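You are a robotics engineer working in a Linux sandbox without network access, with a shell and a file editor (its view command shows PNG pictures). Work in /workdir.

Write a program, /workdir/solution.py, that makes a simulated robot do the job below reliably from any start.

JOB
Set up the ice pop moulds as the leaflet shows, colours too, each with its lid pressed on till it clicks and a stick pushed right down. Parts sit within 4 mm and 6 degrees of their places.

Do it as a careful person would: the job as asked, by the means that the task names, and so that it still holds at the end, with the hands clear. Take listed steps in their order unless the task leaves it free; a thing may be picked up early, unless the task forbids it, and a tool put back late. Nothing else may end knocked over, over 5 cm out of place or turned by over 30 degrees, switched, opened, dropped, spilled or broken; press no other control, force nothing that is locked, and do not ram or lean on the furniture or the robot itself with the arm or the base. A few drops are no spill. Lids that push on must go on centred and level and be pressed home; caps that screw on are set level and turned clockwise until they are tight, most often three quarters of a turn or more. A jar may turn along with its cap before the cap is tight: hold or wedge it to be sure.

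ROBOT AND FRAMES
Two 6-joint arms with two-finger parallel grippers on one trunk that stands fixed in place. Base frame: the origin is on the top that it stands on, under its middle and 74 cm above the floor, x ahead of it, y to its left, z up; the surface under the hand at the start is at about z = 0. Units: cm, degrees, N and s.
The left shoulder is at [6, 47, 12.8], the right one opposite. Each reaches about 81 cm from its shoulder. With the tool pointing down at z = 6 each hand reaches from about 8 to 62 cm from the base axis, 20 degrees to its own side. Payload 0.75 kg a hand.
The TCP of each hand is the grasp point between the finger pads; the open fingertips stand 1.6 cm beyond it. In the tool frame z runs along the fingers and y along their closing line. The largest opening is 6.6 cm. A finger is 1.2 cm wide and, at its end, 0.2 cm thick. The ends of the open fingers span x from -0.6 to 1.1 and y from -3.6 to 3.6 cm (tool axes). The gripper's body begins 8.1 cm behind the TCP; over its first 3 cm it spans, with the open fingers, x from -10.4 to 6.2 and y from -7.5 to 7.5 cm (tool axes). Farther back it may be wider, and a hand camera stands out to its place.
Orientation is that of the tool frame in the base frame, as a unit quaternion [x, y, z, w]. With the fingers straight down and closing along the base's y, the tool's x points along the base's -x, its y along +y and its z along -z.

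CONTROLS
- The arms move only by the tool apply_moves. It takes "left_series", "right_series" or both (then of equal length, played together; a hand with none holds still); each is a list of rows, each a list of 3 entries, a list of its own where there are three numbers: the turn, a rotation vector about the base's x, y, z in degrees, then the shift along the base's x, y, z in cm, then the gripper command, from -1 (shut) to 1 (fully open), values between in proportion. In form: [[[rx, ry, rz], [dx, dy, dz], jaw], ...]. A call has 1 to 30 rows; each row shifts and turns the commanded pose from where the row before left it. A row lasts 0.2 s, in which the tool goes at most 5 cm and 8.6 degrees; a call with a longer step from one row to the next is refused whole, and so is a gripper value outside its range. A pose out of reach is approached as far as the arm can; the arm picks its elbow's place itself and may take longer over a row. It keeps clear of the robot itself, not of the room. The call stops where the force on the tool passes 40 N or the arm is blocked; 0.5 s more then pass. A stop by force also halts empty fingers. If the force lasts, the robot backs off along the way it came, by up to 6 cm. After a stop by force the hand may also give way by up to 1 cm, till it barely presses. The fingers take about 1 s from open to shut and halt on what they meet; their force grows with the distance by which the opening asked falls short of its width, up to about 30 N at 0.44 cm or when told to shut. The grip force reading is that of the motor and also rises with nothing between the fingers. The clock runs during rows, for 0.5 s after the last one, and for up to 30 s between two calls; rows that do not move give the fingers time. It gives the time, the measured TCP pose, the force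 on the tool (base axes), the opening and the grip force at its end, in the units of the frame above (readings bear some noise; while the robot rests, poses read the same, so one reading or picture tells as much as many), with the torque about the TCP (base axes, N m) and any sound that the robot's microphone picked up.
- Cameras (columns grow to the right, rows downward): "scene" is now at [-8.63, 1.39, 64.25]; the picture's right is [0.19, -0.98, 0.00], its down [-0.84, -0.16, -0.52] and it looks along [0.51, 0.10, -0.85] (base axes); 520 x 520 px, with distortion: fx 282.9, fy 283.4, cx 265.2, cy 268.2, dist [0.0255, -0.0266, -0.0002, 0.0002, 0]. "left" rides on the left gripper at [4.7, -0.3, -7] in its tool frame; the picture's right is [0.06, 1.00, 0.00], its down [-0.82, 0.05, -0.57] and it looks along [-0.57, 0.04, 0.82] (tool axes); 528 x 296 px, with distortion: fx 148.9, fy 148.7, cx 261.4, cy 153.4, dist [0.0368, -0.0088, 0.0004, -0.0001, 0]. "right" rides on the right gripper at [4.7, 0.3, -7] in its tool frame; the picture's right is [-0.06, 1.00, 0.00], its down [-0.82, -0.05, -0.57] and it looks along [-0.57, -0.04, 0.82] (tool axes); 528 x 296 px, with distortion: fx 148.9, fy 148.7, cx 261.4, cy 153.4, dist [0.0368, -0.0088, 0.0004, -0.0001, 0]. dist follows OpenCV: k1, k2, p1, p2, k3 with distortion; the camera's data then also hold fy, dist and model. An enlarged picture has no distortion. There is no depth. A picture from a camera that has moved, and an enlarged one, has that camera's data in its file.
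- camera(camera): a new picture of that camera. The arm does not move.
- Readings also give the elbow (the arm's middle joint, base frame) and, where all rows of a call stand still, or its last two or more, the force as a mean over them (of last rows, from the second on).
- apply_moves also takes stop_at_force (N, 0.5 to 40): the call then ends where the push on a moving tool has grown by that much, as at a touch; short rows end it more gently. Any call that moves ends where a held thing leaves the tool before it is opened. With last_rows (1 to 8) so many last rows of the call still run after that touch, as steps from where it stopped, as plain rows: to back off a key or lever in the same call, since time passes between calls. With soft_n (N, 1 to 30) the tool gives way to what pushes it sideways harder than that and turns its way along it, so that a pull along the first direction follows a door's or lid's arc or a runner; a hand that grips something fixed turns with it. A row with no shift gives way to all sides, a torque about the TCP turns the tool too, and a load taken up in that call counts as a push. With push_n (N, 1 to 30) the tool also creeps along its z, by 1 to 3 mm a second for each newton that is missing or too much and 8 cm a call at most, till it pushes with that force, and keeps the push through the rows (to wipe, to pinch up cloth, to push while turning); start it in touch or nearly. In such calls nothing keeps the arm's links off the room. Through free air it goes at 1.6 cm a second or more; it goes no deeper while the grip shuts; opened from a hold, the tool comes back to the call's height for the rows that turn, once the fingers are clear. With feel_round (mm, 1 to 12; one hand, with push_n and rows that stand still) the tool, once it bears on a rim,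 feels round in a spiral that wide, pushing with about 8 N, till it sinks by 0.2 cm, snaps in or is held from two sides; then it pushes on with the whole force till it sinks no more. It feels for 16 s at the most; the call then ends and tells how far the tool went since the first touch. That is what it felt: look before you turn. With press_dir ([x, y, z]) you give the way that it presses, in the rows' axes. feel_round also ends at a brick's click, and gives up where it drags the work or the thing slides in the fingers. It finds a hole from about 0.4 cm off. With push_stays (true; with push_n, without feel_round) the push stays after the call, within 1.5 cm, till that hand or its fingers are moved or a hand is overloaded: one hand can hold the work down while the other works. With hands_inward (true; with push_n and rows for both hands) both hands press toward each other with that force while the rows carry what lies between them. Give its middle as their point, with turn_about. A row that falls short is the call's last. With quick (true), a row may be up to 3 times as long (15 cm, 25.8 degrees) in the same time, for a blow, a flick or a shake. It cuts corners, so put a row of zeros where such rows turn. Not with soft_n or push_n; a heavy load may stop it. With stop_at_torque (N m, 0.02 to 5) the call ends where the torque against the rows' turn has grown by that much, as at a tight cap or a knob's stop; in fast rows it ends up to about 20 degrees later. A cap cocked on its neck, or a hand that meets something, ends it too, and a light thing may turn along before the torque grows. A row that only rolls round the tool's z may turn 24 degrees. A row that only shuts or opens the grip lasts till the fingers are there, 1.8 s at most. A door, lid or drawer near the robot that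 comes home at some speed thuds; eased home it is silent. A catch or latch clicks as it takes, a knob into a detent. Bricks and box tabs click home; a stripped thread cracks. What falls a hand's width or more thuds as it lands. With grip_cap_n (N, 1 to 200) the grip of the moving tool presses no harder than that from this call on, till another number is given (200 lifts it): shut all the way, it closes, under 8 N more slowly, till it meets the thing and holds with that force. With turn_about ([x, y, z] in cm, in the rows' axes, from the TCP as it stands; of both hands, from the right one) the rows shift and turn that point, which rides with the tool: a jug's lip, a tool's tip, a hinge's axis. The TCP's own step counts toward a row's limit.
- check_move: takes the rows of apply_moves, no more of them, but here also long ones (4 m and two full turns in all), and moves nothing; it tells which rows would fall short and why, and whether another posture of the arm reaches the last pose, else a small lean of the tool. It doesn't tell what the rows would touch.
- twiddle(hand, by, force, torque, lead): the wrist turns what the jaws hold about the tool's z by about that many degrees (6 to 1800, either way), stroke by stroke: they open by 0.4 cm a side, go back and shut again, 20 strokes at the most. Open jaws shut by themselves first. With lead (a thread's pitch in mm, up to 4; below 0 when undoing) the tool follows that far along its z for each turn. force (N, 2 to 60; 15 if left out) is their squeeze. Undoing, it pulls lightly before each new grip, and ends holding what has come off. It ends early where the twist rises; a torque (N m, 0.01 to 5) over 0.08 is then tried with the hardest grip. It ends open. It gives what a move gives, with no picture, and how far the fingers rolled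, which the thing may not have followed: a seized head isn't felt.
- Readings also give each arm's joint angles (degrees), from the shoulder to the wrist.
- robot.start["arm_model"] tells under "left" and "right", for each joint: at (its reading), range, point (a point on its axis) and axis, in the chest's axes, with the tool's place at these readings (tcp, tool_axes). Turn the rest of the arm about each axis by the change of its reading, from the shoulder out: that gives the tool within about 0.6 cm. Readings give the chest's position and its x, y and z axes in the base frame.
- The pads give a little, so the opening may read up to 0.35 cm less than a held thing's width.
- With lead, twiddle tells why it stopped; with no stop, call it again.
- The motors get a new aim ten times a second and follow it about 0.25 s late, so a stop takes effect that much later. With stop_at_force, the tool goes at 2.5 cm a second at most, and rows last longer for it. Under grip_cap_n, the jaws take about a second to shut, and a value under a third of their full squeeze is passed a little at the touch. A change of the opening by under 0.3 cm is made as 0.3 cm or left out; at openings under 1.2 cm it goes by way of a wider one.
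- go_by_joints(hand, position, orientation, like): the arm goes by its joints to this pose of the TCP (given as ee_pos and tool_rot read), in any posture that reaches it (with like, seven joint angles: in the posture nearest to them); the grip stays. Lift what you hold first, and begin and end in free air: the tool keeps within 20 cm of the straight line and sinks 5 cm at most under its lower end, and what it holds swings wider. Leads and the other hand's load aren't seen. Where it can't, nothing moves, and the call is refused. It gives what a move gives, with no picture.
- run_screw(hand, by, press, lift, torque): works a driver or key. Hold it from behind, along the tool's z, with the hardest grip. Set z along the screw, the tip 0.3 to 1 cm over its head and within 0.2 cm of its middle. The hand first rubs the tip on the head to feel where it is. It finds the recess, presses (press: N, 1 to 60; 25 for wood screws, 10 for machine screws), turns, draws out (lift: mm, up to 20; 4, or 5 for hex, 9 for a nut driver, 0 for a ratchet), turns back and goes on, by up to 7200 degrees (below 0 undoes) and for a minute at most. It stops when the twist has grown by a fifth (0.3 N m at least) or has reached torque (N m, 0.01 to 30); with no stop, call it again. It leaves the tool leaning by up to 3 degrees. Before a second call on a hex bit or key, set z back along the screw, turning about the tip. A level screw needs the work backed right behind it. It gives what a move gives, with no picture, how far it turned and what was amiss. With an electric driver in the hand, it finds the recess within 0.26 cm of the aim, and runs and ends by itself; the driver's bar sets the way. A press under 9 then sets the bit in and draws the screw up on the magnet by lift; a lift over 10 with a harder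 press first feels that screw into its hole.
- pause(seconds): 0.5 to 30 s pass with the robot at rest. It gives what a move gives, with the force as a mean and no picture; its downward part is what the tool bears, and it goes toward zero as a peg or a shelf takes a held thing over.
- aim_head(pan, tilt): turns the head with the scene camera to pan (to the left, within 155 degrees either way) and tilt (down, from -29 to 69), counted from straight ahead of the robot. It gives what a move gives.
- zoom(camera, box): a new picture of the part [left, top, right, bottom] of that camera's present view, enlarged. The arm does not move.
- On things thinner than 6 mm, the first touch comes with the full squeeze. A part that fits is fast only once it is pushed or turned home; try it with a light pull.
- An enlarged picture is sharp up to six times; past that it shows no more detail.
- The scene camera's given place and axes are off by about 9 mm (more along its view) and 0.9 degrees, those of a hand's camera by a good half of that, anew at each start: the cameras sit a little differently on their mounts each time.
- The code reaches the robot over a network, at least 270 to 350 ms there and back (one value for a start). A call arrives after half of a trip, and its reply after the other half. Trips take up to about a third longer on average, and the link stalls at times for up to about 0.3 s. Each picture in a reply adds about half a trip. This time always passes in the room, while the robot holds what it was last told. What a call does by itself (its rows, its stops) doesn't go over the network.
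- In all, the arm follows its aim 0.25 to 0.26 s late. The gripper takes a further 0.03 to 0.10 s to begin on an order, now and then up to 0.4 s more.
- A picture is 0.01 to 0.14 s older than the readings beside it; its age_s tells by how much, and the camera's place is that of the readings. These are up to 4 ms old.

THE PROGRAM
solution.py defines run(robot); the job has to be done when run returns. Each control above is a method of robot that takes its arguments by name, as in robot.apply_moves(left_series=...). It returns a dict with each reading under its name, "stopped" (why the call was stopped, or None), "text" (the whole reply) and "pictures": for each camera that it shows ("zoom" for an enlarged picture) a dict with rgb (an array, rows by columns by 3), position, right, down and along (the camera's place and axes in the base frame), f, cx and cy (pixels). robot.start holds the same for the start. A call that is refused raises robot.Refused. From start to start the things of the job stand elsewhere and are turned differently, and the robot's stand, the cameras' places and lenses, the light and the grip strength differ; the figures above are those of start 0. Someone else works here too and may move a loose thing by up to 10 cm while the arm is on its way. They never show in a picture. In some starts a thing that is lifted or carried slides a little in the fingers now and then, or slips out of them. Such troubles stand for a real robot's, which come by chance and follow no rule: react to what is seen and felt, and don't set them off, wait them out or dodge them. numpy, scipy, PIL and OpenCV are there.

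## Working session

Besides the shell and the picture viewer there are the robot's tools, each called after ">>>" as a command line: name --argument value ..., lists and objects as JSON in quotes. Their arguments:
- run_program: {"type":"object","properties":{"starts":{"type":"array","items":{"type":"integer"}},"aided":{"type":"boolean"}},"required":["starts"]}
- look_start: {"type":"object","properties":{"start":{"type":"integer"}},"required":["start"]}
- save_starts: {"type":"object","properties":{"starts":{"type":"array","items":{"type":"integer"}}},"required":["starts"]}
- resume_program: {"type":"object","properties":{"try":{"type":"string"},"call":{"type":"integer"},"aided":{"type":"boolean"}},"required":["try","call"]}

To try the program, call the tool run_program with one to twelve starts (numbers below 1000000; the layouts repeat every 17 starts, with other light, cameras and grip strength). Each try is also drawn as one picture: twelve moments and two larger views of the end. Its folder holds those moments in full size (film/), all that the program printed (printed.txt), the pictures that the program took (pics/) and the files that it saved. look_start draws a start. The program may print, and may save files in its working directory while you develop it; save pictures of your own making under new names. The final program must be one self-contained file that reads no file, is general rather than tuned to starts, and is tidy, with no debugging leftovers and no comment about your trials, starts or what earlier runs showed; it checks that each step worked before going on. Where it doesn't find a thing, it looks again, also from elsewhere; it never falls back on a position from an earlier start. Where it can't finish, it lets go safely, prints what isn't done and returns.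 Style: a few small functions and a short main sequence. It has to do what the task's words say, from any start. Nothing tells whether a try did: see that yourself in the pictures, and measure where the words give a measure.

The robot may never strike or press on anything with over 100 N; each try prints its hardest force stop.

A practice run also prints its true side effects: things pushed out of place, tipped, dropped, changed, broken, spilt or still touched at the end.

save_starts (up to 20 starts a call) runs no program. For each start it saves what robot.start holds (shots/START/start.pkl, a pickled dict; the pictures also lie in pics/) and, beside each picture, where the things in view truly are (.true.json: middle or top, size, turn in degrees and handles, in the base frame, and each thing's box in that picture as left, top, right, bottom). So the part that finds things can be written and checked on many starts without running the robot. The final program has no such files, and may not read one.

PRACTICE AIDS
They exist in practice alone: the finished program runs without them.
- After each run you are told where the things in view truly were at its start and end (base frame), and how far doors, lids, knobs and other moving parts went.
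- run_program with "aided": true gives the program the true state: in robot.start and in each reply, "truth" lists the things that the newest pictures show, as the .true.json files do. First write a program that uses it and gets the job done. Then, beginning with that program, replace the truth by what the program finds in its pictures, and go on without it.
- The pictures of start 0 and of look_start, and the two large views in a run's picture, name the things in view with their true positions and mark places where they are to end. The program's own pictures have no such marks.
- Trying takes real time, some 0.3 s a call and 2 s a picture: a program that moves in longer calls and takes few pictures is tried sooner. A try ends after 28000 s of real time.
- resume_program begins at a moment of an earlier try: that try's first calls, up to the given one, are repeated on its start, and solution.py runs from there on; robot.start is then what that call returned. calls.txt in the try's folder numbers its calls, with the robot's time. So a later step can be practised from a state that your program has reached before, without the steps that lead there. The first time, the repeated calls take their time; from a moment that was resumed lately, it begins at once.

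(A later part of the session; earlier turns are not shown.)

```bash
cd /workdir; cp -r src bak/src_025b; cat src/a_geom.py src/b_shapes.py src/c_vision.py
```

```text
"""Sets up the ice pop moulds: holder on the stand, moulds as the leaflet shows, lids, sticks.

Lengths are in cm and angles in degrees.  Poses are 4x4 matrices in the table's frame.
Things are found by fitting the outlines of their shapes to the pictures.
"""
import collections
import contextlib
import copy
import functools
import itertools

import cv2
import numpy as np
from numpy.linalg import inv, norm
from scipy.ndimage import gaussian_filter1d
from scipy.optimize import least_squares
from scipy.spatial.transform import Rotation

cv2.setNumThreads(1)


# ---------------------------------------------------------------- geometry

def pose(rotation=np.eye(3), position=(0, 0, 0)):
    T = np.eye(4)
    T[:3, :3], T[:3, 3] = rotation, position
    return T


def shift(x=0, y=0, z=0):
    return pose(position=(x, y, z))


def turn(axis, angle):
    i, j = {"x": (1, 2), "y": (2, 0), "z": (0, 1)}[axis]
    T = np.eye(4)
    T[i, i] = T[j, j] = np.cos(np.radians(angle))
    T[j, i] = np.sin(np.radians(angle))
    T[i, j] = -T[j, i]
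    return T


def twist(x):
    """The pose of a shift x[:3] and a rotation vector x[3:]."""
    return pose(Rotation.from_rotvec(x[3:], degrees=True).as_matrix(), x[:3])


def untwist(T):
    return np.r_[T[:3, 3], Rotation.from_matrix(T[:3, :3]).as_rotvec(degrees=True)]


def gap(A, B):
    """Distance and angle between two poses."""
    x = untwist(inv(A) @ B)
    return norm(x[:3]), norm(x[3:])


def put(T, points):
    return np.asarray(points, float) @ T[:3, :3].T + T[:3, 3]


def unit(v):
    return v / np.maximum(norm(v, axis=-1, keepdims=True), 1e-9)


def ramp(x, zero, one):
    return np.clip((x - zero) / (one - zero), 0, 1)


def heading(T):
    return np.degrees(np.arctan2(T[1, 0], T[0, 0]))


def upright(T, z=0):
    return shift(T[0, 3], T[1, 3], z) @ turn("z", heading(T))


# ---------------------------------------------------------------- shapes

def ring(length, width, radius, z, centre=(0, 0)):
    """The corners of a level rectangle with rounded corners."""
    steps = np.linspace(0, 90, 4) if radius else np.zeros(1)
    t = np.radians(np.add.outer([0, 90, 180, 270], steps).ravel())
    sx, sy = np.repeat([[1, -1, -1, 1], [1, 1, -1, -1]], len(steps), axis=1)
    return np.c_[centre[0] + sx * (length / 2 - radius) + radius * np.cos(t),
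                 centre[1] + sy * (width / 2 - radius) + radius * np.sin(t), np.full(len(t), z)]


def prism(length, width, radius, low, high, centre=(0, 0)):
    return np.array([ring(length, width, radius, z, centre) for z in (low, high)])


def edges_of(solid):
    """The lower, upper and side edges of a solid, each as start, end and the normals of its faces."""
    low, high = solid
    up = np.tile(unit(np.cross(low[1] - low[0], low[2] - low[1])), (len(low), 1))
    side = unit(np.cross(np.roll(low, -1, 0) - low, high - low))
    return [np.stack([low, np.roll(low, -1, 0), side, -up], 1),
            np.stack([high, np.roll(high, -1, 0), side, up], 1),
            np.stack([low, high, side, np.roll(side, 1, 0)], 1)]


class Shape:
    """Convex solids with the origin under their middle, x along their length and z up."""

    def __init__(self, solids, edges=None, frame=np.eye(4)):
        self.frame, self.boxes = frame, np.array([[s.min((0, 1)), s.max((0, 1))] for s in solids])
        self.solids = [put(frame, s.reshape(-1, 3)) for s in solids]
        self.edges = np.concatenate(edges or [e for s in solids for e in edges_of(put(frame, s))])
        self.corners = np.concatenate(self.solids)
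        self.middle = (self.corners.min(0) + self.corners.max(0)) / 2
        self.radius = norm(self.corners - self.middle, axis=1).max()


def holder_shape():
    plate = prism(24, 13, 0, 0, 0.4)
    holes = [prism(4.54, 2.64, 0.3, 0, 0.4, c) for c in SLOTS] + [prism(0.82, 0.82, 0.27, 0, 0.4, c) for c in POSTS]
    rims = [edges_of(h)[1] * np.array([1, 1, -1, 1])[:, None] for h in holes]
    return Shape([plate, prism(5.6, 0.8, 0, 0.4, 2.4)], [edges_of(plate)[1]] + rims)


def stand_shape():
    plate = prism(24, 13, 0, 0, 0.42)
    posts = [prism(1.2, 1.2, 0.59, 0.42, SHOULDER, c) for c in POSTS]
    pins = [prism(0.6, 0.6, 0.29, SHOULDER, 6.1, c) for c in POSTS]
    return Shape([plate] + posts + pins, [edges_of(plate)[1]] + [edges_of(p)[2] for p in posts])


def lid_shape(detailed):
    flange, boss = prism(4.86, 2.98, 0.67, PLUG, PLUG + 0.18), prism(2.15, 1.3, 0.3, PLUG + 0.18, 2.1)
    return Shape([flange, boss, prism(3.6, 1.77, 0.2, 0, PLUG)], None if detailed else edges_of(flange))


def fingers_shape():
    finger = np.array([ring(1.59, 0.8, 0, 0, (0.135, 3.7)), ring(1.2, 0.2, 0, TIP, (0, 3.4))])
    pair = [finger, (finger * [1, -1, 1])[:, ::-1]]
    return Shape(pair, [e for s in pair for e in edges_of(s)[1:]])


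def stick_solid(low, x=0):
    t = np.radians(np.linspace(0, 90, 4))
    end = np.c_[0.15 + 0.35 * np.cos(t), STICK - 0.35 + 0.35 * np.sin(t)]
    foot = [[-0.5, low], [0.5, low]] if low else np.r_[end * [-1, -1], end[::-1] * [1, -1]] + [0, STICK]
    face = np.r_[end, end[::-1] * [-1, 1], foot]
    return np.array([np.c_[face[:, 0] + x, np.full(len(face), y), face[:, 1]] for y in (0.1, -0.1)])


def row_shape(places):
    return Shape([stick_solid(RACK_DEPTH, x) + [0, 0, RACK_FLOOR] for x in places])


SLOTS = [(x, y) for y in (3.4, -3.4) for x in (-6.8, 0, 6.8)]
POSTS = [(x, y) for y in (5, -5) for x in (-10.6, 10.6)]
RACK_SLOTS = [3.4 * (i - 2.5) for i in range(6)]
FLOOR, SHOULDER, MOULD, STICK, PLUG, RACK_FLOOR, RACK_DEPTH, TIP = 0.8, 5.0, 7.2, 11.4, 0.7, 0.6, 2.4, 1.6
CUP = np.array([ring(4.04, 2.13, 0.6, 0.3), ring(4.5, 2.6, 0.58, MOULD)])
SHEET = turn("x", 60) @ shift(y=15)
SHAPES = {
    "stand": stand_shape(),
    "holder": holder_shape(),
    "mould": Shape([CUP]),
    "covered": Shape([CUP], edges_of(CUP)[:1]),
    "lid": lid_shape(False),
    "fallen lid": lid_shape(True),
    "stick": Shape([stick_solid(0)]),
    "row": row_shape(RACK_SLOTS),
    "rack": Shape([prism(21, 5, 0, 0, 3)]),
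    "leaflet": Shape([prism(42, 30, 0, -0.05, 0.05)], frame=SHEET),
    "fingers": fingers_shape(),
    "pole": Shape([prism(4.5, 4.5, 0, 0, 70), prism(9, 9, 0, -1, 3)], frame=turn("y", -10)),
    "foot": Shape([prism(19, 19, 0, 0, 2.5), prism(13, 13, 0, 0, 15)]),
}


class Part:
    """seat is where it has been seen to sit, and home where it was taken from the table.
    A part astray may lie anyhow; depth is how far it has to be lifted to come free."""

    def __init__(self, kind, colour, T, shape=None, depth=0):
        self.kind, self.colour, self.T, self.shape = kind, colour, T, shape or SHAPES[kind]
        self.seat, self.home, self.astray, self.depth, self.view = None, None, False, depth, None

    def at(self, T):
        moved = copy.copy(self)
        moved.T = T
        return moved

    @property
    def middle(self):
        return put(self.T, self.shape.middle)

    @property
    def stands(self):
        return self.T[2, 2] > 0.7

    def __str__(self):
        return f"{self.colour} {self.kind}"


def corners(*parts, margin=0):
    points = np.concatenate([put(p.T, p.shape.corners) for p in parts])
    return np.r_[points - margin, points + margin]


# ---------------------------------------------------------------- pictures

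HUES = {"blue": (215, 16, 32, 0.25, 0.5), "pink": (341, 12, 26, 0.3, 0.5), "green": (110, 28, 55, 0.25, 0.5),
        "yellow": (46, 9, 18, 0.6, 0.78), "wood": (38, 6, 14, 0.2, 0.32), "brown": (22, 12, 18, 0.25, 0.35)}
COLOURS, BACKDROPS = ("pink", "green", "yellow"), ("brown", "blue", "white", "black")
OPPONENTS = np.float32([[0.33, 2, 0.8], [0.33, -2, 0.8], [0.33, 0, -1.6]])  # brightness, red - green, yellow - blue


def likeness(rgb, colour):
    """How well each pixel has the colour, from 0 to 1."""
    h, s, v = cv2.split(cv2.cvtColor(rgb / 255, cv2.COLOR_RGB2HSV))
    if colour in ("white", "steel"):
        return ramp(s, 0.38, 0.22) * ramp(v, 0.14, 0.26)
    if colour == "black":
        return ramp(v, 0.3, 0.17) * ramp(s * v, 0.09, 0.05)
    hue, near, far, pale, full = HUES[colour]
    if colour == "wood":
        h = h + 3 * ramp(v, 0.55, 0.75)
    match = ramp(abs((h - hue + 180) % 360 - 180), far, near) * ramp(s, pale, full) * ramp(v, 0.04, 0.12)
    return match * ramp(s, 0.85, 0.72) if colour == "wood" else match


def white_balance(picture):
    """The gains that give the table top its usual tint and brightness."""
    view = View(picture, np.ones(3, np.float32))
    u = view.pixels(np.mgrid[8:56, -40:41, 0:1].reshape(3, -1).T)
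    column, row = u[view.shows(u)].astype(int).T
    samples = view.rgb[row, column][None]
    samples = samples[likeness(samples, "brown") > 0.5]
    usual = np.float32([120, 82, 58])
    return usual / np.median(samples, axis=0) if len(samples) > 100 else np.ones(3, np.float32)


class View:
    """A picture with its lens and the pose T of its camera."""

    def __init__(self, picture, gains, camera=None):
        self.rgb, self.camera = picture["rgb"] * gains, camera
        self.size = np.array(self.rgb.shape[1::-1])
        self.focal = np.array([picture["f"], picture.get("fy", picture["f"])])
        self.centre = np.array([picture["cx"], picture["cy"]])
        self.dist = picture.get("dist", np.zeros(5))
        u, _, v = np.linalg.svd(np.array([picture["right"], picture["down"], picture["along"]]).T)
        self.T = self.read = pose(u @ v, picture["position"])

    def pixels(self, points):
        Q = put(inv(self.T), points)
        x = Q[..., :2] / np.maximum(Q[..., 2:], 0.1)
        r2 = np.minimum((x * x).sum(-1, keepdims=True), 5)
        k1, k2, p1, p2 = self.dist[:4]
        x = x * (1 + k1 * r2 + k2 * r2 * r2 + 2 * (x @ [p2, p1])[..., None]) + r2 * [p2, p1]
        return x * self.focal + self.centre

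    def rays(self, pixels):
        x = (np.asarray(pixels) - self.centre) / self.focal
        r2 = (x * x).sum(-1, keepdims=True)
        return unit(np.concatenate([x, 1 + self.dist[0] * r2 + self.dist[1] * r2 * r2], -1) @ self.T[:3, :3].T)

    def ground(self, pixel, z):
        """The point at height z that the pixel shows."""
        ray = self.rays(pixel)
        return self.T[:3, 3] + ray * (z - self.T[2, 3]) / min(ray[2], -0.02)

    def shows(self, pixels, border=4):
        return (pixels > border).all(-1) & (pixels < self.size - 1 - border).all(-1)

    def paint(self, part, image, value, scale=1, origin=0):
        for solid in part.shape.solids:
            points = ((self.pixels(put(part.T, solid)) + 0.5) * scale - 0.5 - origin) * 16
            cv2.fillConvexPoly(image, cv2.convexHull(np.clip(points, -1e5, 1e5).astype(np.int32)), value, shift=4)
        return image


def hidden(eye, points, others, margin=0.1):
    """Which points lie behind or in one of the other parts."""
    blocked = np.zeros(len(points), bool)
    for other in others:
        back = inv(other.T @ other.shape.frame)
        start, rays = put(back, eye), put(back, points) - put(back, eye)
        t = (other.shape.boxes + [[-margin], [margin]] - start)[:, :, None] / (rays + 1e-9)
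        enter, leave = t.min(1).max(-1), t.max(1).min(-1)
        blocked |= ((enter < leave) & (leave > 0) & (enter < 1 - 4.5 * max(margin, 0) / norm(rays, axis=1))).any(0)
    return blocked


def outline(view, part, others=(), count=320):
    """Visible points of the part's silhouette, with their pixels and outward directions in the picture."""
    A, B = put(part.T, part.shape.edges[:, 0]), put(part.T, part.shape.edges[:, 1])
    N1, N2 = part.shape.edges[:, 2] @ part.T[:3, :3].T, part.shape.edges[:, 3] @ part.T[:3, :3].T
    eye, along = view.T[:3, 3], view.T[:3, 2]
    keep = (((eye - A) * N1).sum(1) * ((eye - A) * N2).sum(1) < 0) & (np.maximum(A @ along, B @ along) > eye @ along + 1)
    A, B, N = A[keep], B[keep], (N1 + N2)[keep]
    lengths = np.minimum(norm(view.pixels(A) - view.pixels(B), axis=1), 800)
    ends = np.cumsum(lengths)
    t = np.arange(1, lengths.sum(), 2.5)
    i = np.searchsorted(ends, t)
    P = B[i] + (A[i] - B[i]) * ((ends[i] - t) / lengths[i])[:, None]
    keep = np.flatnonzero(view.shows(view.pixels(P)) & ((P - eye) @ along > 1))
    keep = keep[::len(keep) // count + 1]
    keep = keep[~hidden(eye, P[keep], [o for o in others if o is not part])]
    if part.shape is SHAPES["fallen lid"]:
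        keep = keep[~hidden(eye, P[keep], [part], -0.06)]
    P, run, N = P[keep], unit(B - A)[i[keep]], N[i[keep]]
    out = unit(np.cross(P - eye, run))
    out *= np.sign((out * N).sum(1))[:, None]
    u = view.pixels(P)
    d = unit(view.pixels(P + 0.01 * run) - u)[:, ::-1] * [1, -1]
    return P, u, d * np.sign((d * (view.pixels(P + 0.01 * out) - u)).sum(1))[:, None]


def find_edges(view, u, d, colour, reach):
    """The offsets along d of the likeliest edges, their weights, and where the robot is not in the way."""
    t = np.arange(-reach - 4, reach + 5)
    line, across = u[:, None] + d[:, None] * t[:, None], d[:, None, ::-1] * [1, -1]
    profile = sum(cv2.remap(view.rgb, (line + k * across).astype(np.float32), None, cv2.INTER_LINEAR,
                            borderMode=cv2.BORDER_REPLICATE) for k in (-2, -1, 0, 1, 2)) / 5
    like, dark = likeness(profile, colour), likeness(profile, "black") * (colour != "black") > 0.6
    if colour in COLOURS:  # the moulds are glossy and take on the tints of what is round them
        like = np.maximum(like, 0.8 * (1 - np.maximum.reduce([likeness(profile, c) for c in BACKDROPS])))
    inside = np.maximum(like[:, 1:-7], (like[:, :-8] + like[:, 2:-6]) / 2)
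    contrast = inside - (like[:, 6:-2] + like[:, 7:-1] + like[:, 8:]) / 3
    slope = norm(gaussian_filter1d(profile @ OPPONENTS, 0.9, axis=1, order=1), axis=2)
    before, peak, after = slope[:, 3:-5], slope[:, 4:-4], slope[:, 5:-3]
    sharpness = peak / (gaussian_filter1d(profile.mean(2), 2, axis=1)[:, 4:-4] + 25)
    weight = ramp(sharpness, 0.015, 0.05) * (0.5 + 0.5 * ramp(contrast, 0, 0.6))
    weight *= (peak >= before) * (peak > after) * ~(dark[:, 8:] & (contrast < 0.3))
    offset = t[4:-4] + np.clip((after - before) / (2 * (2 * peak - before - after) + 1e-6), -0.5, 0.5)
    best = np.argsort(-weight * (1 + sharpness), axis=1)[:, :5]
    free = ~(dark[:, reach] | dark[:, reach + 8])
    return np.take_along_axis(offset, best, 1), np.take_along_axis(weight, best, 1), free


def edge_data(views, parts, others, frame, reach):
    """The edges near all outline points, and how these points move in the pictures with the frame."""
    data = [(np.zeros((0, 6)), np.zeros((0, 5)), np.zeros((0, 5)), np.zeros(0, bool))]
    for view, part in itertools.product(views, parts):
        P, u, d = outline(view, part, others + parts)
        if len(P):
            axes = frame[:3, :3].T[:, None]
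            steps = np.r_[axes + 0 * P, np.radians(np.cross(axes, P - frame[:3, 3]))]
            J = ((view.pixels(P + 1e-3 * steps) - u) * d).sum(-1).T * 1e3
            data.append((J, *find_edges(view, u, d, part.colour, reach)))
    return [np.concatenate(column) for column in zip(*data)]


Fit = collections.namedtuple("Fit", "motion share count visible spread")


def fit(views, parts, pivot, sigma, reaches, others=()):
    """The motion of the parts, about the pivot and of about the size sigma, that lays their outlines on the pictures;
    the share and the number of the visible outline points that then lie on an edge; the motion's covariance."""
    x, sigma, others = np.zeros(6), np.array(sigma) + 1e-6, [o for o in others if o not in parts]
    starts = np.r_[np.zeros((1, 6)), np.random.default_rng(0).normal(size=(23, 6)) * sigma]
    for reach in reaches:
        frame = pivot @ twist(x)
        J, offsets, weights, free = edge_data(views, [p.at(frame @ inv(pivot) @ p.T) for p in parts], others, frame, reach)
        steps = starts * min(1, 0.4 * reach / max(np.sqrt(((starts @ J.T) ** 2).sum() / (24 * len(J) + 1)), 1))
        for scale in np.geomspace(0.3 * reach + 0.5, 0.02 * reach + 0.9, 7):
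            pull = weights ** 2 * np.exp(-0.5 * ((offsets - (steps @ J.T)[..., None]) / scale) ** 2)
            pull /= (pull.sum(-1, keepdims=True) + 0.1) * (2 + 0.2 * reach) ** 2
            H = (J.T * pull.sum(-1)[:, None]) @ J + np.diag(sigma ** -2)
            steps = np.linalg.solve(H, ((pull * offsets).sum(-1) @ J - x / sigma ** 2)[..., None])[..., 0]
        support = (weights * np.exp(-0.5 * ((offsets - (steps @ J.T)[..., None]) / (1.5 * scale)) ** 4)).max(-1, initial=0)
        best = np.argmax(support.sum(1) - 0.004 * len(J) * (((x + steps) / sigma) ** 2).sum(1))
        x, support = untwist(twist(x) @ twist(steps[best])), support[best]
    visible = (free | (support > 0.3)).sum()
    return Fit(pivot @ twist(x) @ inv(pivot), support.sum() / max(visible, 1), support.sum(), visible, inv(H[best]))


def track(views, parts, sigma, others=(), pivot=None, least=0.55):
    """Moves the parts, which may be off by about sigma, to where the pictures show them; tells whether they do."""
    pivot = parts[0].T if pivot is None else pivot
    reaches = [int(r * min(views[0].focal[0], 700) / 300 + 2) for r in (20, 12, 6, 2)]
    best, rng = Fit(np.eye(4), 0, 0, 0, None), np.random.default_rng(0)
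    for spread in [0] + [1.5] * 4 + [2.5] * 6:
        nudge = pivot @ twist(rng.normal(size=6) * sigma * spread) @ inv(pivot)
        moved = [p.at(nudge @ p.T) for p in parts]
        found = fit(views, moved, nudge @ pivot, sigma, reaches, [o for o in others if o not in parts])
        if found.count >= max(20, 1.1 * best.count) and found.share > best.share + 0.1:
            best = found._replace(motion=found.motion @ nudge)
        if best.share > 0.7:
            break
    for part in parts if best.share >= least else ():
        part.T = best.motion @ part.T
    return best.share >= least


def explained(view, parts, colour):
    """Where known parts may give the picture that colour; the seated ones can have others lying on them."""
    mask = np.zeros(view.rgb.shape[:2], np.uint8)
    for part in sorted(parts, key=lambda p: (p.kind != "stand", not p.seat, corners(p)[:, 2].max())):
        view.paint(part, mask, int(part.colour == colour or not (part.seat or part.kind == "rack")))
    return mask


def scan(view, guesses, radius, known):
    """Slides each guess's silhouette over the picture; gives its best score, and the pixel of its middle there."""
    kind, colour = guesses[0].kind, guesses[0].colour
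    outer = 2 * guesses[0].shape.radius * view.focal[0] / norm(guesses[0].middle - view.T[:3, 3])
    scale = min(1, {"row": 200, "stick": 110}.get(kind, 55) / outer)
    like, behind = likeness(view.rgb, colour), likeness(view.rgb, "black")
    for part in known:
        view.paint(part, behind, 1)
    gain = np.where(explained(view, known, colour), np.float32(-0.3), 2 * like - 1 + 0.6 * (1 - like) * behind)
    pad, r = 400, int(radius * scale) + 1
    gain = np.pad(cv2.resize(gain, None, fx=scale, fy=scale, interpolation=cv2.INTER_AREA), pad, constant_values=-0.3)
    scores, pixels = np.full(len(guesses), -1e6), view.pixels([part.middle for part in guesses])
    for i, part in enumerate(guesses):
        u = view.pixels(put(part.T, part.shape.corners)) * scale
        low, high = np.floor(u.min(0)).astype(int) - 3, np.ceil(u.max(0)).astype(int) + 3
        if min(low) - r >= -pad and (high + r + pad <= gain.shape[::-1]).all():
            mask = view.paint(part, np.zeros((high - low)[::-1], np.float32), 1, scale, low)
            mask -= 0.4 * (cv2.dilate(mask, np.ones((5, 5))) - mask)
            window = gain[pad + low[1] - r:pad + high[1] + r, pad + low[0] - r:pad + high[0] + r]
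            _, scores[i], _, where = cv2.minMaxLoc(cv2.matchTemplate(window, mask, cv2.TM_CCORR))
            pixels[i] += (np.array(where) - r) / scale
    return scores, pixels


def blobs(mask, least):
    """The middles and extents of the mask's patches, the largest first."""
    _, _, stats, middles = cv2.connectedComponentsWithStats(mask.astype(np.uint8))
    order = 1 + np.argsort(-stats[1:, 4])
    return [(middles[i], stats[i, :4]) for i in order if stats[i, 4] >= least]
```

```bash
cd /workdir; cat src/d_cell.py src/e_arm.py
```

```text
# ---------------------------------------------------------------- the table and what is on it

STOCK = [("holder", "blue", 1), ("leaflet", "white", 1), ("stand", "steel", 1), *[("mould", c, 2) for c in COLOURS],
         ("row", "wood", 1), ("stick", "wood", 6), ("lid", "white", 6)]
FLAT = [1, 1, 0.05, 0, 0, 6]


class Cell:
    """The robot's link, its latest readings, and the parts that are known."""

    def __init__(self, robot):
        self.robot, self.readings, self.parts, self.heard = robot, robot.start, [], ""
        self.gains = {name: white_balance(p) for name, p in robot.start["pictures"].items()}
        self.scene_error, self.overview, self.tried = np.eye(4), None, []
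        self.arms = [Arm(self, "left"), Arm(self, "right")]
        self.fixtures = [Part("pole", "black", np.eye(4))]
        self.fixtures += [Part("foot", "black", shift(*arm.shoulder[:2])) for arm in self.arms]

    def all(self, kind, placed=None):
        return [p for p in self.parts if p.kind == kind and placed in (None, bool(p.seat))]

    def count(self, kind, colour):
        return sum(p.colour == colour for p in self.all(kind))

    def one(self, kind):
        if not self.all(kind):
            raise Trouble(f"the {kind} is not to be seen")
        return self.all(kind)[0]

    def assembly(self):
        return [p for p in self.parts if p.seat or p.kind == "stand"]

    def add(self, part, seat=None):
        self.forget(part)
        self.parts.append(part)
        part.seat, part.depth = seat, seat.depth if seat else 0
        if seat and part.kind == "lid":
            seat.support.shape = SHAPES["covered"]

    def forget(self, part):
        self.parts = [p for p in self.parts if p is not part]

    def picture(self, camera):
        return View(self.robot.camera(camera=camera)["pictures"][camera], self.gains[camera], camera)

    def scene(self):
        self.overview = self.picture("scene")
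        self.overview.T = self.overview.T @ self.scene_error
        return self.overview

    def zoom(self, whole, points, margin=6):
        """An enlarged picture of the points, from where the whole one was taken."""
        u = whole.pixels(points)
        low, high = np.maximum(u.min(0) - margin, 0), np.minimum(u.max(0) + margin, whole.size)
        half = whole.size / 2 * np.clip(((high - low) / whole.size).max(), 1 / 6, 1)
        middle = np.clip((low + high) / 2, half, whole.size - half)
        reply = self.robot.zoom(camera=whole.camera, box=[int(v) for v in np.r_[middle - half, middle + half]])
        view = View(reply["pictures"]["zoom"], self.gains[whole.camera], whole.camera)
        view.T = whole.T
        return view


def centred(part, middle):
    return part.at(shift(*middle - part.middle) @ part.T)


def resting(kind, colour, middle):
    """A part that stands on the table with its middle at the point, turned in all ways."""
    angles = range(-150, -29, 6) if kind == "leaflet" else range(0, 180, 15 if kind in ("mould", "lid") else 6)
    return [centred(Part(kind, colour, turn("z", angle)), middle) for angle in angles]


def match(view, guesses, radius, sigma, others):
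    """The guess that, shifted by up to the radius in pixels, fits the picture best; None if none fits."""
    best, most = None, 30
    scores, pixels = scan(view, guesses, radius, others)
    for i in np.argsort(-scores)[:3 + len(guesses) // 10]:
        guess = centred(guesses[i], view.ground(pixels[i], guesses[i].middle[2]))
        reaches = (14, 9, 9) if guess.kind == "row" else (14, 9, 5, 3, 3)
        found = fit([view], [guess], shift(*guess.T[:3, 3]), sigma, reaches, others)
        if found.share > 0.55 and found.count * found.share > most:
            best, most = guess.at(found.motion @ guess.T), found.count * found.share
            best.view = view
    return best


def identify(cell, whole, kind, colour, pixel, size, sigma=FLAT):
    """The part, standing on the table, that a patch of its colour in the whole picture shows; or None."""
    guesses = resting(kind, colour, whole.ground(pixel, SHAPES[kind].middle[2]))
    view = cell.zoom(whole, corners(*guesses))
    return match(view, guesses, 0.4 * size * view.focal[0] / whole.focal[0], sigma, cell.parts)


def evidence(whole, kind, colour):
    """How much each pixel looks like a part of that kind, from 0 to 1."""
    rgb = cv2.GaussianBlur(whole.rgb, (3, 3), 0.6)
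    like = likeness(rgb, colour)
    if kind in ("row", "leaflet"):
        return cv2.morphologyEx(like, cv2.MORPH_CLOSE, np.ones((13, 13) if kind == "row" else (5, 5)))
    if kind == "stick":  # thin, and lighter than the table's grain
        like = np.sqrt(like) * ramp(cv2.morphologyEx(np.log(rgb[..., 1] + 8), cv2.MORPH_TOPHAT, np.ones((11, 11))), 0, 0.4)
    return like * (whole.rgb.min(2) > 95) if kind == "lid" else like


def patches(cell, whole, kind, colour, like):
    """The patches that no known part explains and that may show one of that kind, the likeliest first."""
    mask = (like > 0.5) & (1 - cv2.dilate(explained(whole, cell.parts, colour), np.ones((5, 5))))
    mask = cv2.morphologyEx(mask, cv2.MORPH_OPEN, np.ones((2, 2) if kind == "stick" else (3, 3)))
    ranked = []
    for pixel, extent in blobs(mask, 14):
        point = whole.ground(pixel, min(SHAPES[kind].middle[2], 8))
        size = max(extent[2:]) * norm(point - whole.T[:3, 3]) / whole.focal[0] / (1.7 * SHAPES[kind].radius)
        if -12 < point[0] < 90 and abs(point[1]) < 80 and norm(point[:2]) > 6 and 0.3 < size < 2.6:
            left, top, width, height = extent
            ranked.append((abs(np.log(size)) - 3 * like[top:top + height, left:left + width].max(), pixel, extent))
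    return [item[1:] for item in sorted(ranked, key=lambda item: item[0])]


def search(cell, whole, kind, colour, number, recognise):
    """Looks for parts of a kind among the patches of their colour, till there are enough."""
    like = evidence(whole, kind, colour)
    for _ in range(number - cell.count(kind, colour) + 4):
        found = patches(cell, whole, kind, colour, like)
        if not found or cell.count(kind, colour) >= number:
            return
        pixel, (left, top, width, height) = found[0]
        part = recognise(cell, whole, kind, colour, pixel, max(width, height))
        if part:
            cell.parts.append(part)
        else:
            like[top:top + height, left:left + width] = 0


def missing(cell):
    stock = [entry for entry in STOCK if entry[0] != ("row" if cell.all("rack") else "stick")]
    return [(kind, colour, number) for kind, colour, number in stock if cell.count(kind, colour) < number]


def still_there(cell, part, least=0.45):
    """Whether the scene camera shows the part where it is thought to be, as far as it can see that place."""
    view = cell.zoom(cell.overview, corners(part, margin=1.5))
    found = fit([view], [part], part.T, [0.4, 0.4, 0.1, 1, 1, 3], (14, 9, 5, 4), cell.parts)
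    print("   still there", part, round(found.share, 2), found.visible)
    return found.share > least or found.visible < 30


def follow_group(cell, mark, group, swing):
    """Moves parts that belong together to where the scene camera shows their mark, if that has been moved."""
    view = cell.zoom(cell.overview, corners(mark, margin=8))
    guesses = [mark.at(mark.T @ turn("z", angle)) for angle in range(-swing, swing + 1, 6)]
    radius = 11 * view.focal[0] / norm(mark.middle - view.T[:3, 3])
    found = match(view, guesses, radius, FLAT, [p for p in cell.parts if p not in group])
    print("   group", mark, found and untwist(inv(mark.T) @ found.T))
    if found and norm(corners(found) - corners(mark), axis=1).max() > 0.7:
        motion = upright(found.T @ inv(mark.T))
        for part in group:
            part.T = motion @ part.T


def racked(cell):
    """The sticks that stand in the rack."""
    return [p for p in cell.all("stick", False) if not p.astray]


def unpack_row(cell):
    """Replaces the row, once it is found, by the rack and the single sticks."""
    for row in cell.all("row"):
        cell.parts.remove(row)
        cell.parts += [Part("rack", "brown", row.T)]
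        cell.parts += [Part("stick", "wood", row.T @ shift(x, 0, RACK_FLOOR)) for x in RACK_SLOTS]


def level(cell, whole):
    """Corrects the height and tilt of the scene camera so that the parts that it shows stand on the table."""
    parts = [p for p in cell.parts if p.kind in ("holder", "stand", "mould", "lid")]
    fits = [fit([p.view], [p], p.T, [4, 4, 4, 4, 4, 6], (7, 4, 3, 3), cell.parts) for p in parts]
    seen = [(f.motion @ p.T, inv(np.linalg.cholesky(f.spread[2:5, 2:5]))) for p, f in zip(parts, fits)]

    def corrected(x):
        return whole.T @ inv(cell.scene_error) @ twist(x) @ inv(whole.T)

    def misfits(x):
        M = corrected(x)
        return np.concatenate([x / 0.7] + [3 * weight @ untwist(inv(upright(M @ T)) @ M @ T)[2:5] for T, weight in seen])

    x = least_squares(misfits, np.zeros(6), loss="soft_l1").x
    pixels = [whole.pixels(p.middle) for p in cell.parts]
    whole.T, cell.scene_error = corrected(x) @ whole.T, twist(x)
    for part, pixel in zip(cell.parts, pixels):
        part.T, part.view.T = upright(part.T), whole.T
        part.T[:3, 3] += whole.ground(pixel, part.middle[2]) - part.middle
        reaches = (9, 9) if part.kind == "row" else (9, 5, 3)
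        part.T = upright(fit([part.view], [part], part.T, FLAT, reaches, cell.parts).motion @ part.T)


def survey(cell):
    """Finds the parts in the picture of the scene camera."""
    whole = cell.scene()
    for sigma in ([1, 1, 1.2, 0.7, 0.7, 6], FLAT):
        for entry in missing(cell):
            search(cell, whole, *entry, functools.partial(identify, sigma=sigma))
        level(cell, whole)
    unpack_row(cell)


# ---------------------------------------------------------------- the arms

UPPER, BEND, FORE, HAND = 30.594, 11.31, 30.0, 19.97
LIMITS = np.array([[-172, -100, 5, -172, 12, -172], [172, 68, 145, 172, 124, 172]])
FRICTION = np.array([0.22, 0.38, 0.25, 0.06, 0.06, 0.18])
ERRORS = np.array([2, 0.7, 0.7, 4, 4, 4] + [0.7] * 3 + [0.35] * 3 + [1.2, 1.2, 0.3, 0.15, 0.15, 1])
PARKED = np.array([160, -25, 110, 0, 95, 60])


class Trouble(Exception):
    """A step did not work."""


def sag(q):
    """How far the aim has to lie off the joint angles to bear the arm's weight."""
    upper, fore = np.sin(np.radians([q[1] + BEND, q[1] + q[2]]))
    return np.array([0, -1.1 * (upper + 0.6 * fore), -0.35 * fore, 0, 0, 0])


def between(a, b, step):
    return list(np.linspace(a, b, int(abs(b - a).max() / step) + 2)[1:])


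class Arm:
    """Joint angles q are meant as read; errors holds what the joints, the camera and the foot are off by."""

    def __init__(self, cell, name):
        self.cell, self.name, self.side = cell, name, 1 if name == "right" else -1
        self.shoulder = np.add(cell.readings["arm_model"][name]["point"][1], cell.readings["chest position"])
        self.lens = View(cell.readings["pictures"][name], 1, name)
        self.mount = inv(self.read()) @ self.lens.T
        self.errors, self.play, self.opening = np.zeros(18), np.zeros(6), 6.6
        self.aim = self.q + sag(self.q)
        self.fingers, self.seen_from = np.eye(4), self.q
        self.held = self.grasp = self.grip = None

    def reading(self, name):
        return np.array(self.cell.readings[f"{self.name}_{name}"])

    def read(self):
        return pose(Rotation.from_quat(self.reading("tool_rot")).as_matrix(), self.reading("ee_pos"))

    @property
    def q(self):
        return self.angles(self.read())

    @property
    def parked(self):
        return abs(self.q - PARKED).max() < 6

    def links(self, q):
        """The frames of the shoulder, elbow, wrist and tool of a faultless arm."""
        shoulder = shift(*self.shoulder) @ turn("z", self.side * q[0]) @ turn("y", q[1] + BEND)
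        elbow = shoulder @ shift(z=UPPER) @ turn("y", q[2] - BEND)
        wrist = elbow @ shift(z=FORE) @ turn("z", self.side * q[3]) @ turn("y", q[4])
        return shoulder, elbow, wrist, wrist @ shift(z=HAND) @ turn("z", self.side * q[5])

    def angles(self, T):
        """The inverse of links; a pose beyond reach is drawn in toward the shoulder."""
        x, y, z = T[:3, 3] - HAND * T[:3, 2] - self.shoulder
        out = min(np.hypot(x, y), np.sqrt(max((UPPER + FORE - 0.01) ** 2 - z * z, 0)))
        d2, waist = out * out + z * z, np.degrees(np.arctan2(y, x))
        elbow = np.arccos(np.clip((d2 - UPPER ** 2 - FORE ** 2) / (2 * UPPER * FORE), -1, 1))
        upper = np.arctan2(out, z) - np.arctan2(FORE * np.sin(elbow), UPPER + FORE * np.cos(elbow))
        upper, elbow = np.degrees([upper, elbow])
        M = inv(turn("z", waist) @ turn("y", upper + elbow)) @ T
        roll, pitch, spin = np.degrees([np.arctan2(M[1, 2], M[0, 2]), np.arccos(np.clip(M[2, 2], -1, 1)),
                                        np.arctan2(M[2, 1], -M[2, 0])])
        return np.array([self.side * waist, upper - BEND, elbow + BEND, self.side * roll, pitch, self.side * spin])

    def tool(self, q=None):
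        """Where the fingers truly are."""
        return twist(self.errors[12:]) @ self.links((self.q if q is None else q) + self.errors[:6])[3] @ self.fingers

    def eye(self, q=None):
        return self.tool(q) @ inv(self.fingers) @ self.mount @ twist(self.errors[6:12])

    def solve(self, T):
        return self.angles(inv(twist(self.errors[12:])) @ T @ inv(self.fingers)) - self.errors[:6]

    def reaches(self, T):
        q = self.solve(T)
        return q[2] > BEND + 14 and (q > LIMITS[0]).all() and (q < LIMITS[1]).all()

    def rows(self, path):
        """Rows for a path of joint angles, each joint's aim leading by its friction."""
        rows, last = [], self.aim - sag(self.aim) - self.play
        for q in path:
            self.play = np.clip(self.play + 10 * (q - last), -FRICTION, FRICTION)
            A, B = self.links(self.aim)[3], self.links(q + sag(q) + self.play)[3]
            spin, step = untwist(B @ inv(A))[3:], B[:3, 3] - A[:3, 3]
            n = int(max(norm(spin) / 8, norm(step) / 4.5)) + 1
            rows += [[list(spin / n), list(step / n), self.opening / 3.3 - 1]] * n
            last, self.aim = q, q + sag(q) + self.play
        return rows

    def play_rows(self, rows, **options):
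        """Plays the rows; tells why the arm stopped, if it did."""
        for i in range(0, len(rows), 30):
            reply = self.cell.robot.apply_moves(**{self.name + "_series": rows[i:i + 30]}, **options)
            self.cell.readings = reply
            self.cell.heard += reply.get("heard") or ""
            if reply["stopped"]:
                break
        self.aim = self.q + sag(self.q) + self.play
        if self.held:
            self.held.T = self.tool() @ self.grip
            if not self.grips(self.grasp.width) or "left the tool" in (reply["stopped"] or ""):
                self.cell.forget(self.held)
                lost, self.held = self.held, None
                raise Trouble(f"the {lost} has slipped out of the fingers")
        return reply["stopped"]

    def follow(self, path):
        stopped = self.play_rows(self.rows(path))
        if stopped:
            raise Trouble(f"the {self.name} arm was stopped: {stopped}")

    def feel(self, T, force, step):
        """Goes straight to T; tells whether nothing was in the way."""
        return not self.play_rows(self.rows(self.line(T, step)), stop_at_force=force)

    def advance(self, T, force, step):
        """Like feel; but as friction also stops the arm, it goes on for as long as it gets nearer."""
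        left = np.inf
        while not self.feel(T, force, step):
            left, before = gap(self.tool(), T)[0], left
            if left > before - 0.3:
                return False
        return True

    def press(self, force, rows=6):
        self.play_rows([self.still()] * rows, push_n=force, press_dir=[0, 0, -1])

    def feel_round(self, force, width):
        self.play_rows([self.still()] * 3, push_n=force, press_dir=[0, 0, -1], feel_round=width)

    def ease(self):
        """Takes back a push."""
        self.press(1, 9)

    def move(self, goal):
        self.follow(self.line(goal, 0.7))
        self.settle(goal, 0.7)

    def rise(self, height):
        self.move(shift(z=height) @ self.tool())

    def take(self, part, grasp, pose_in_tool):
        """Notes how the part lies in the fingers, which centre and square it."""
        slack = untwist(pose_in_tool @ grasp.T) * [1, 0, 1, 0, 1, 0]
        self.held, self.grasp, self.grip = part, grasp, twist(slack) @ inv(grasp.T)

    def still(self):
        return [[0, 0, 0], [0, 0, 0], self.opening / 3.3 - 1]

    def line(self, T, step=1.0):
        """The joint angles along the straight way to T."""
        start = self.tool()
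        x = untwist(inv(start) @ T)
        n = int(max(norm(x[:3]), norm(x[3:]) / 4) / step) + 1
        return [self.solve(start @ twist(x * (i + 1) / n)) for i in range(n)]

    def settle(self, T, within=0.07):
        """Makes up for what the soft joints fall short of T by."""
        for _ in range(5):
            distance, angle = gap(self.tool(), T)
            if distance < within and angle < 6 * within:
                break
            self.follow(self.line(T))

    def jaws(self, opening, **options):
        self.opening = min(opening, 6.6)
        self.play_rows([self.still()] * 3, **options)
        return self.reading("grip_width")

    def grips(self, width):
        """Whether there is something of that width between the shut fingers."""
        return max(width - 0.4, 0.04) < self.reading("grip_width") < width + 0.2

    @property
    def other(self):
        return next(arm for arm in self.cell.arms if arm is not self)

    def look(self, points=None):
        """A picture from the hand, enlarged to the points if there are any."""
        self.lens.T = self.eye()
        view = self.cell.picture(self.name) if points is None else self.cell.zoom(self.lens, points)
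        self.seen_from = self.angles(view.read @ inv(self.mount))
        view.T = self.eye(self.seen_from)
        return view
```

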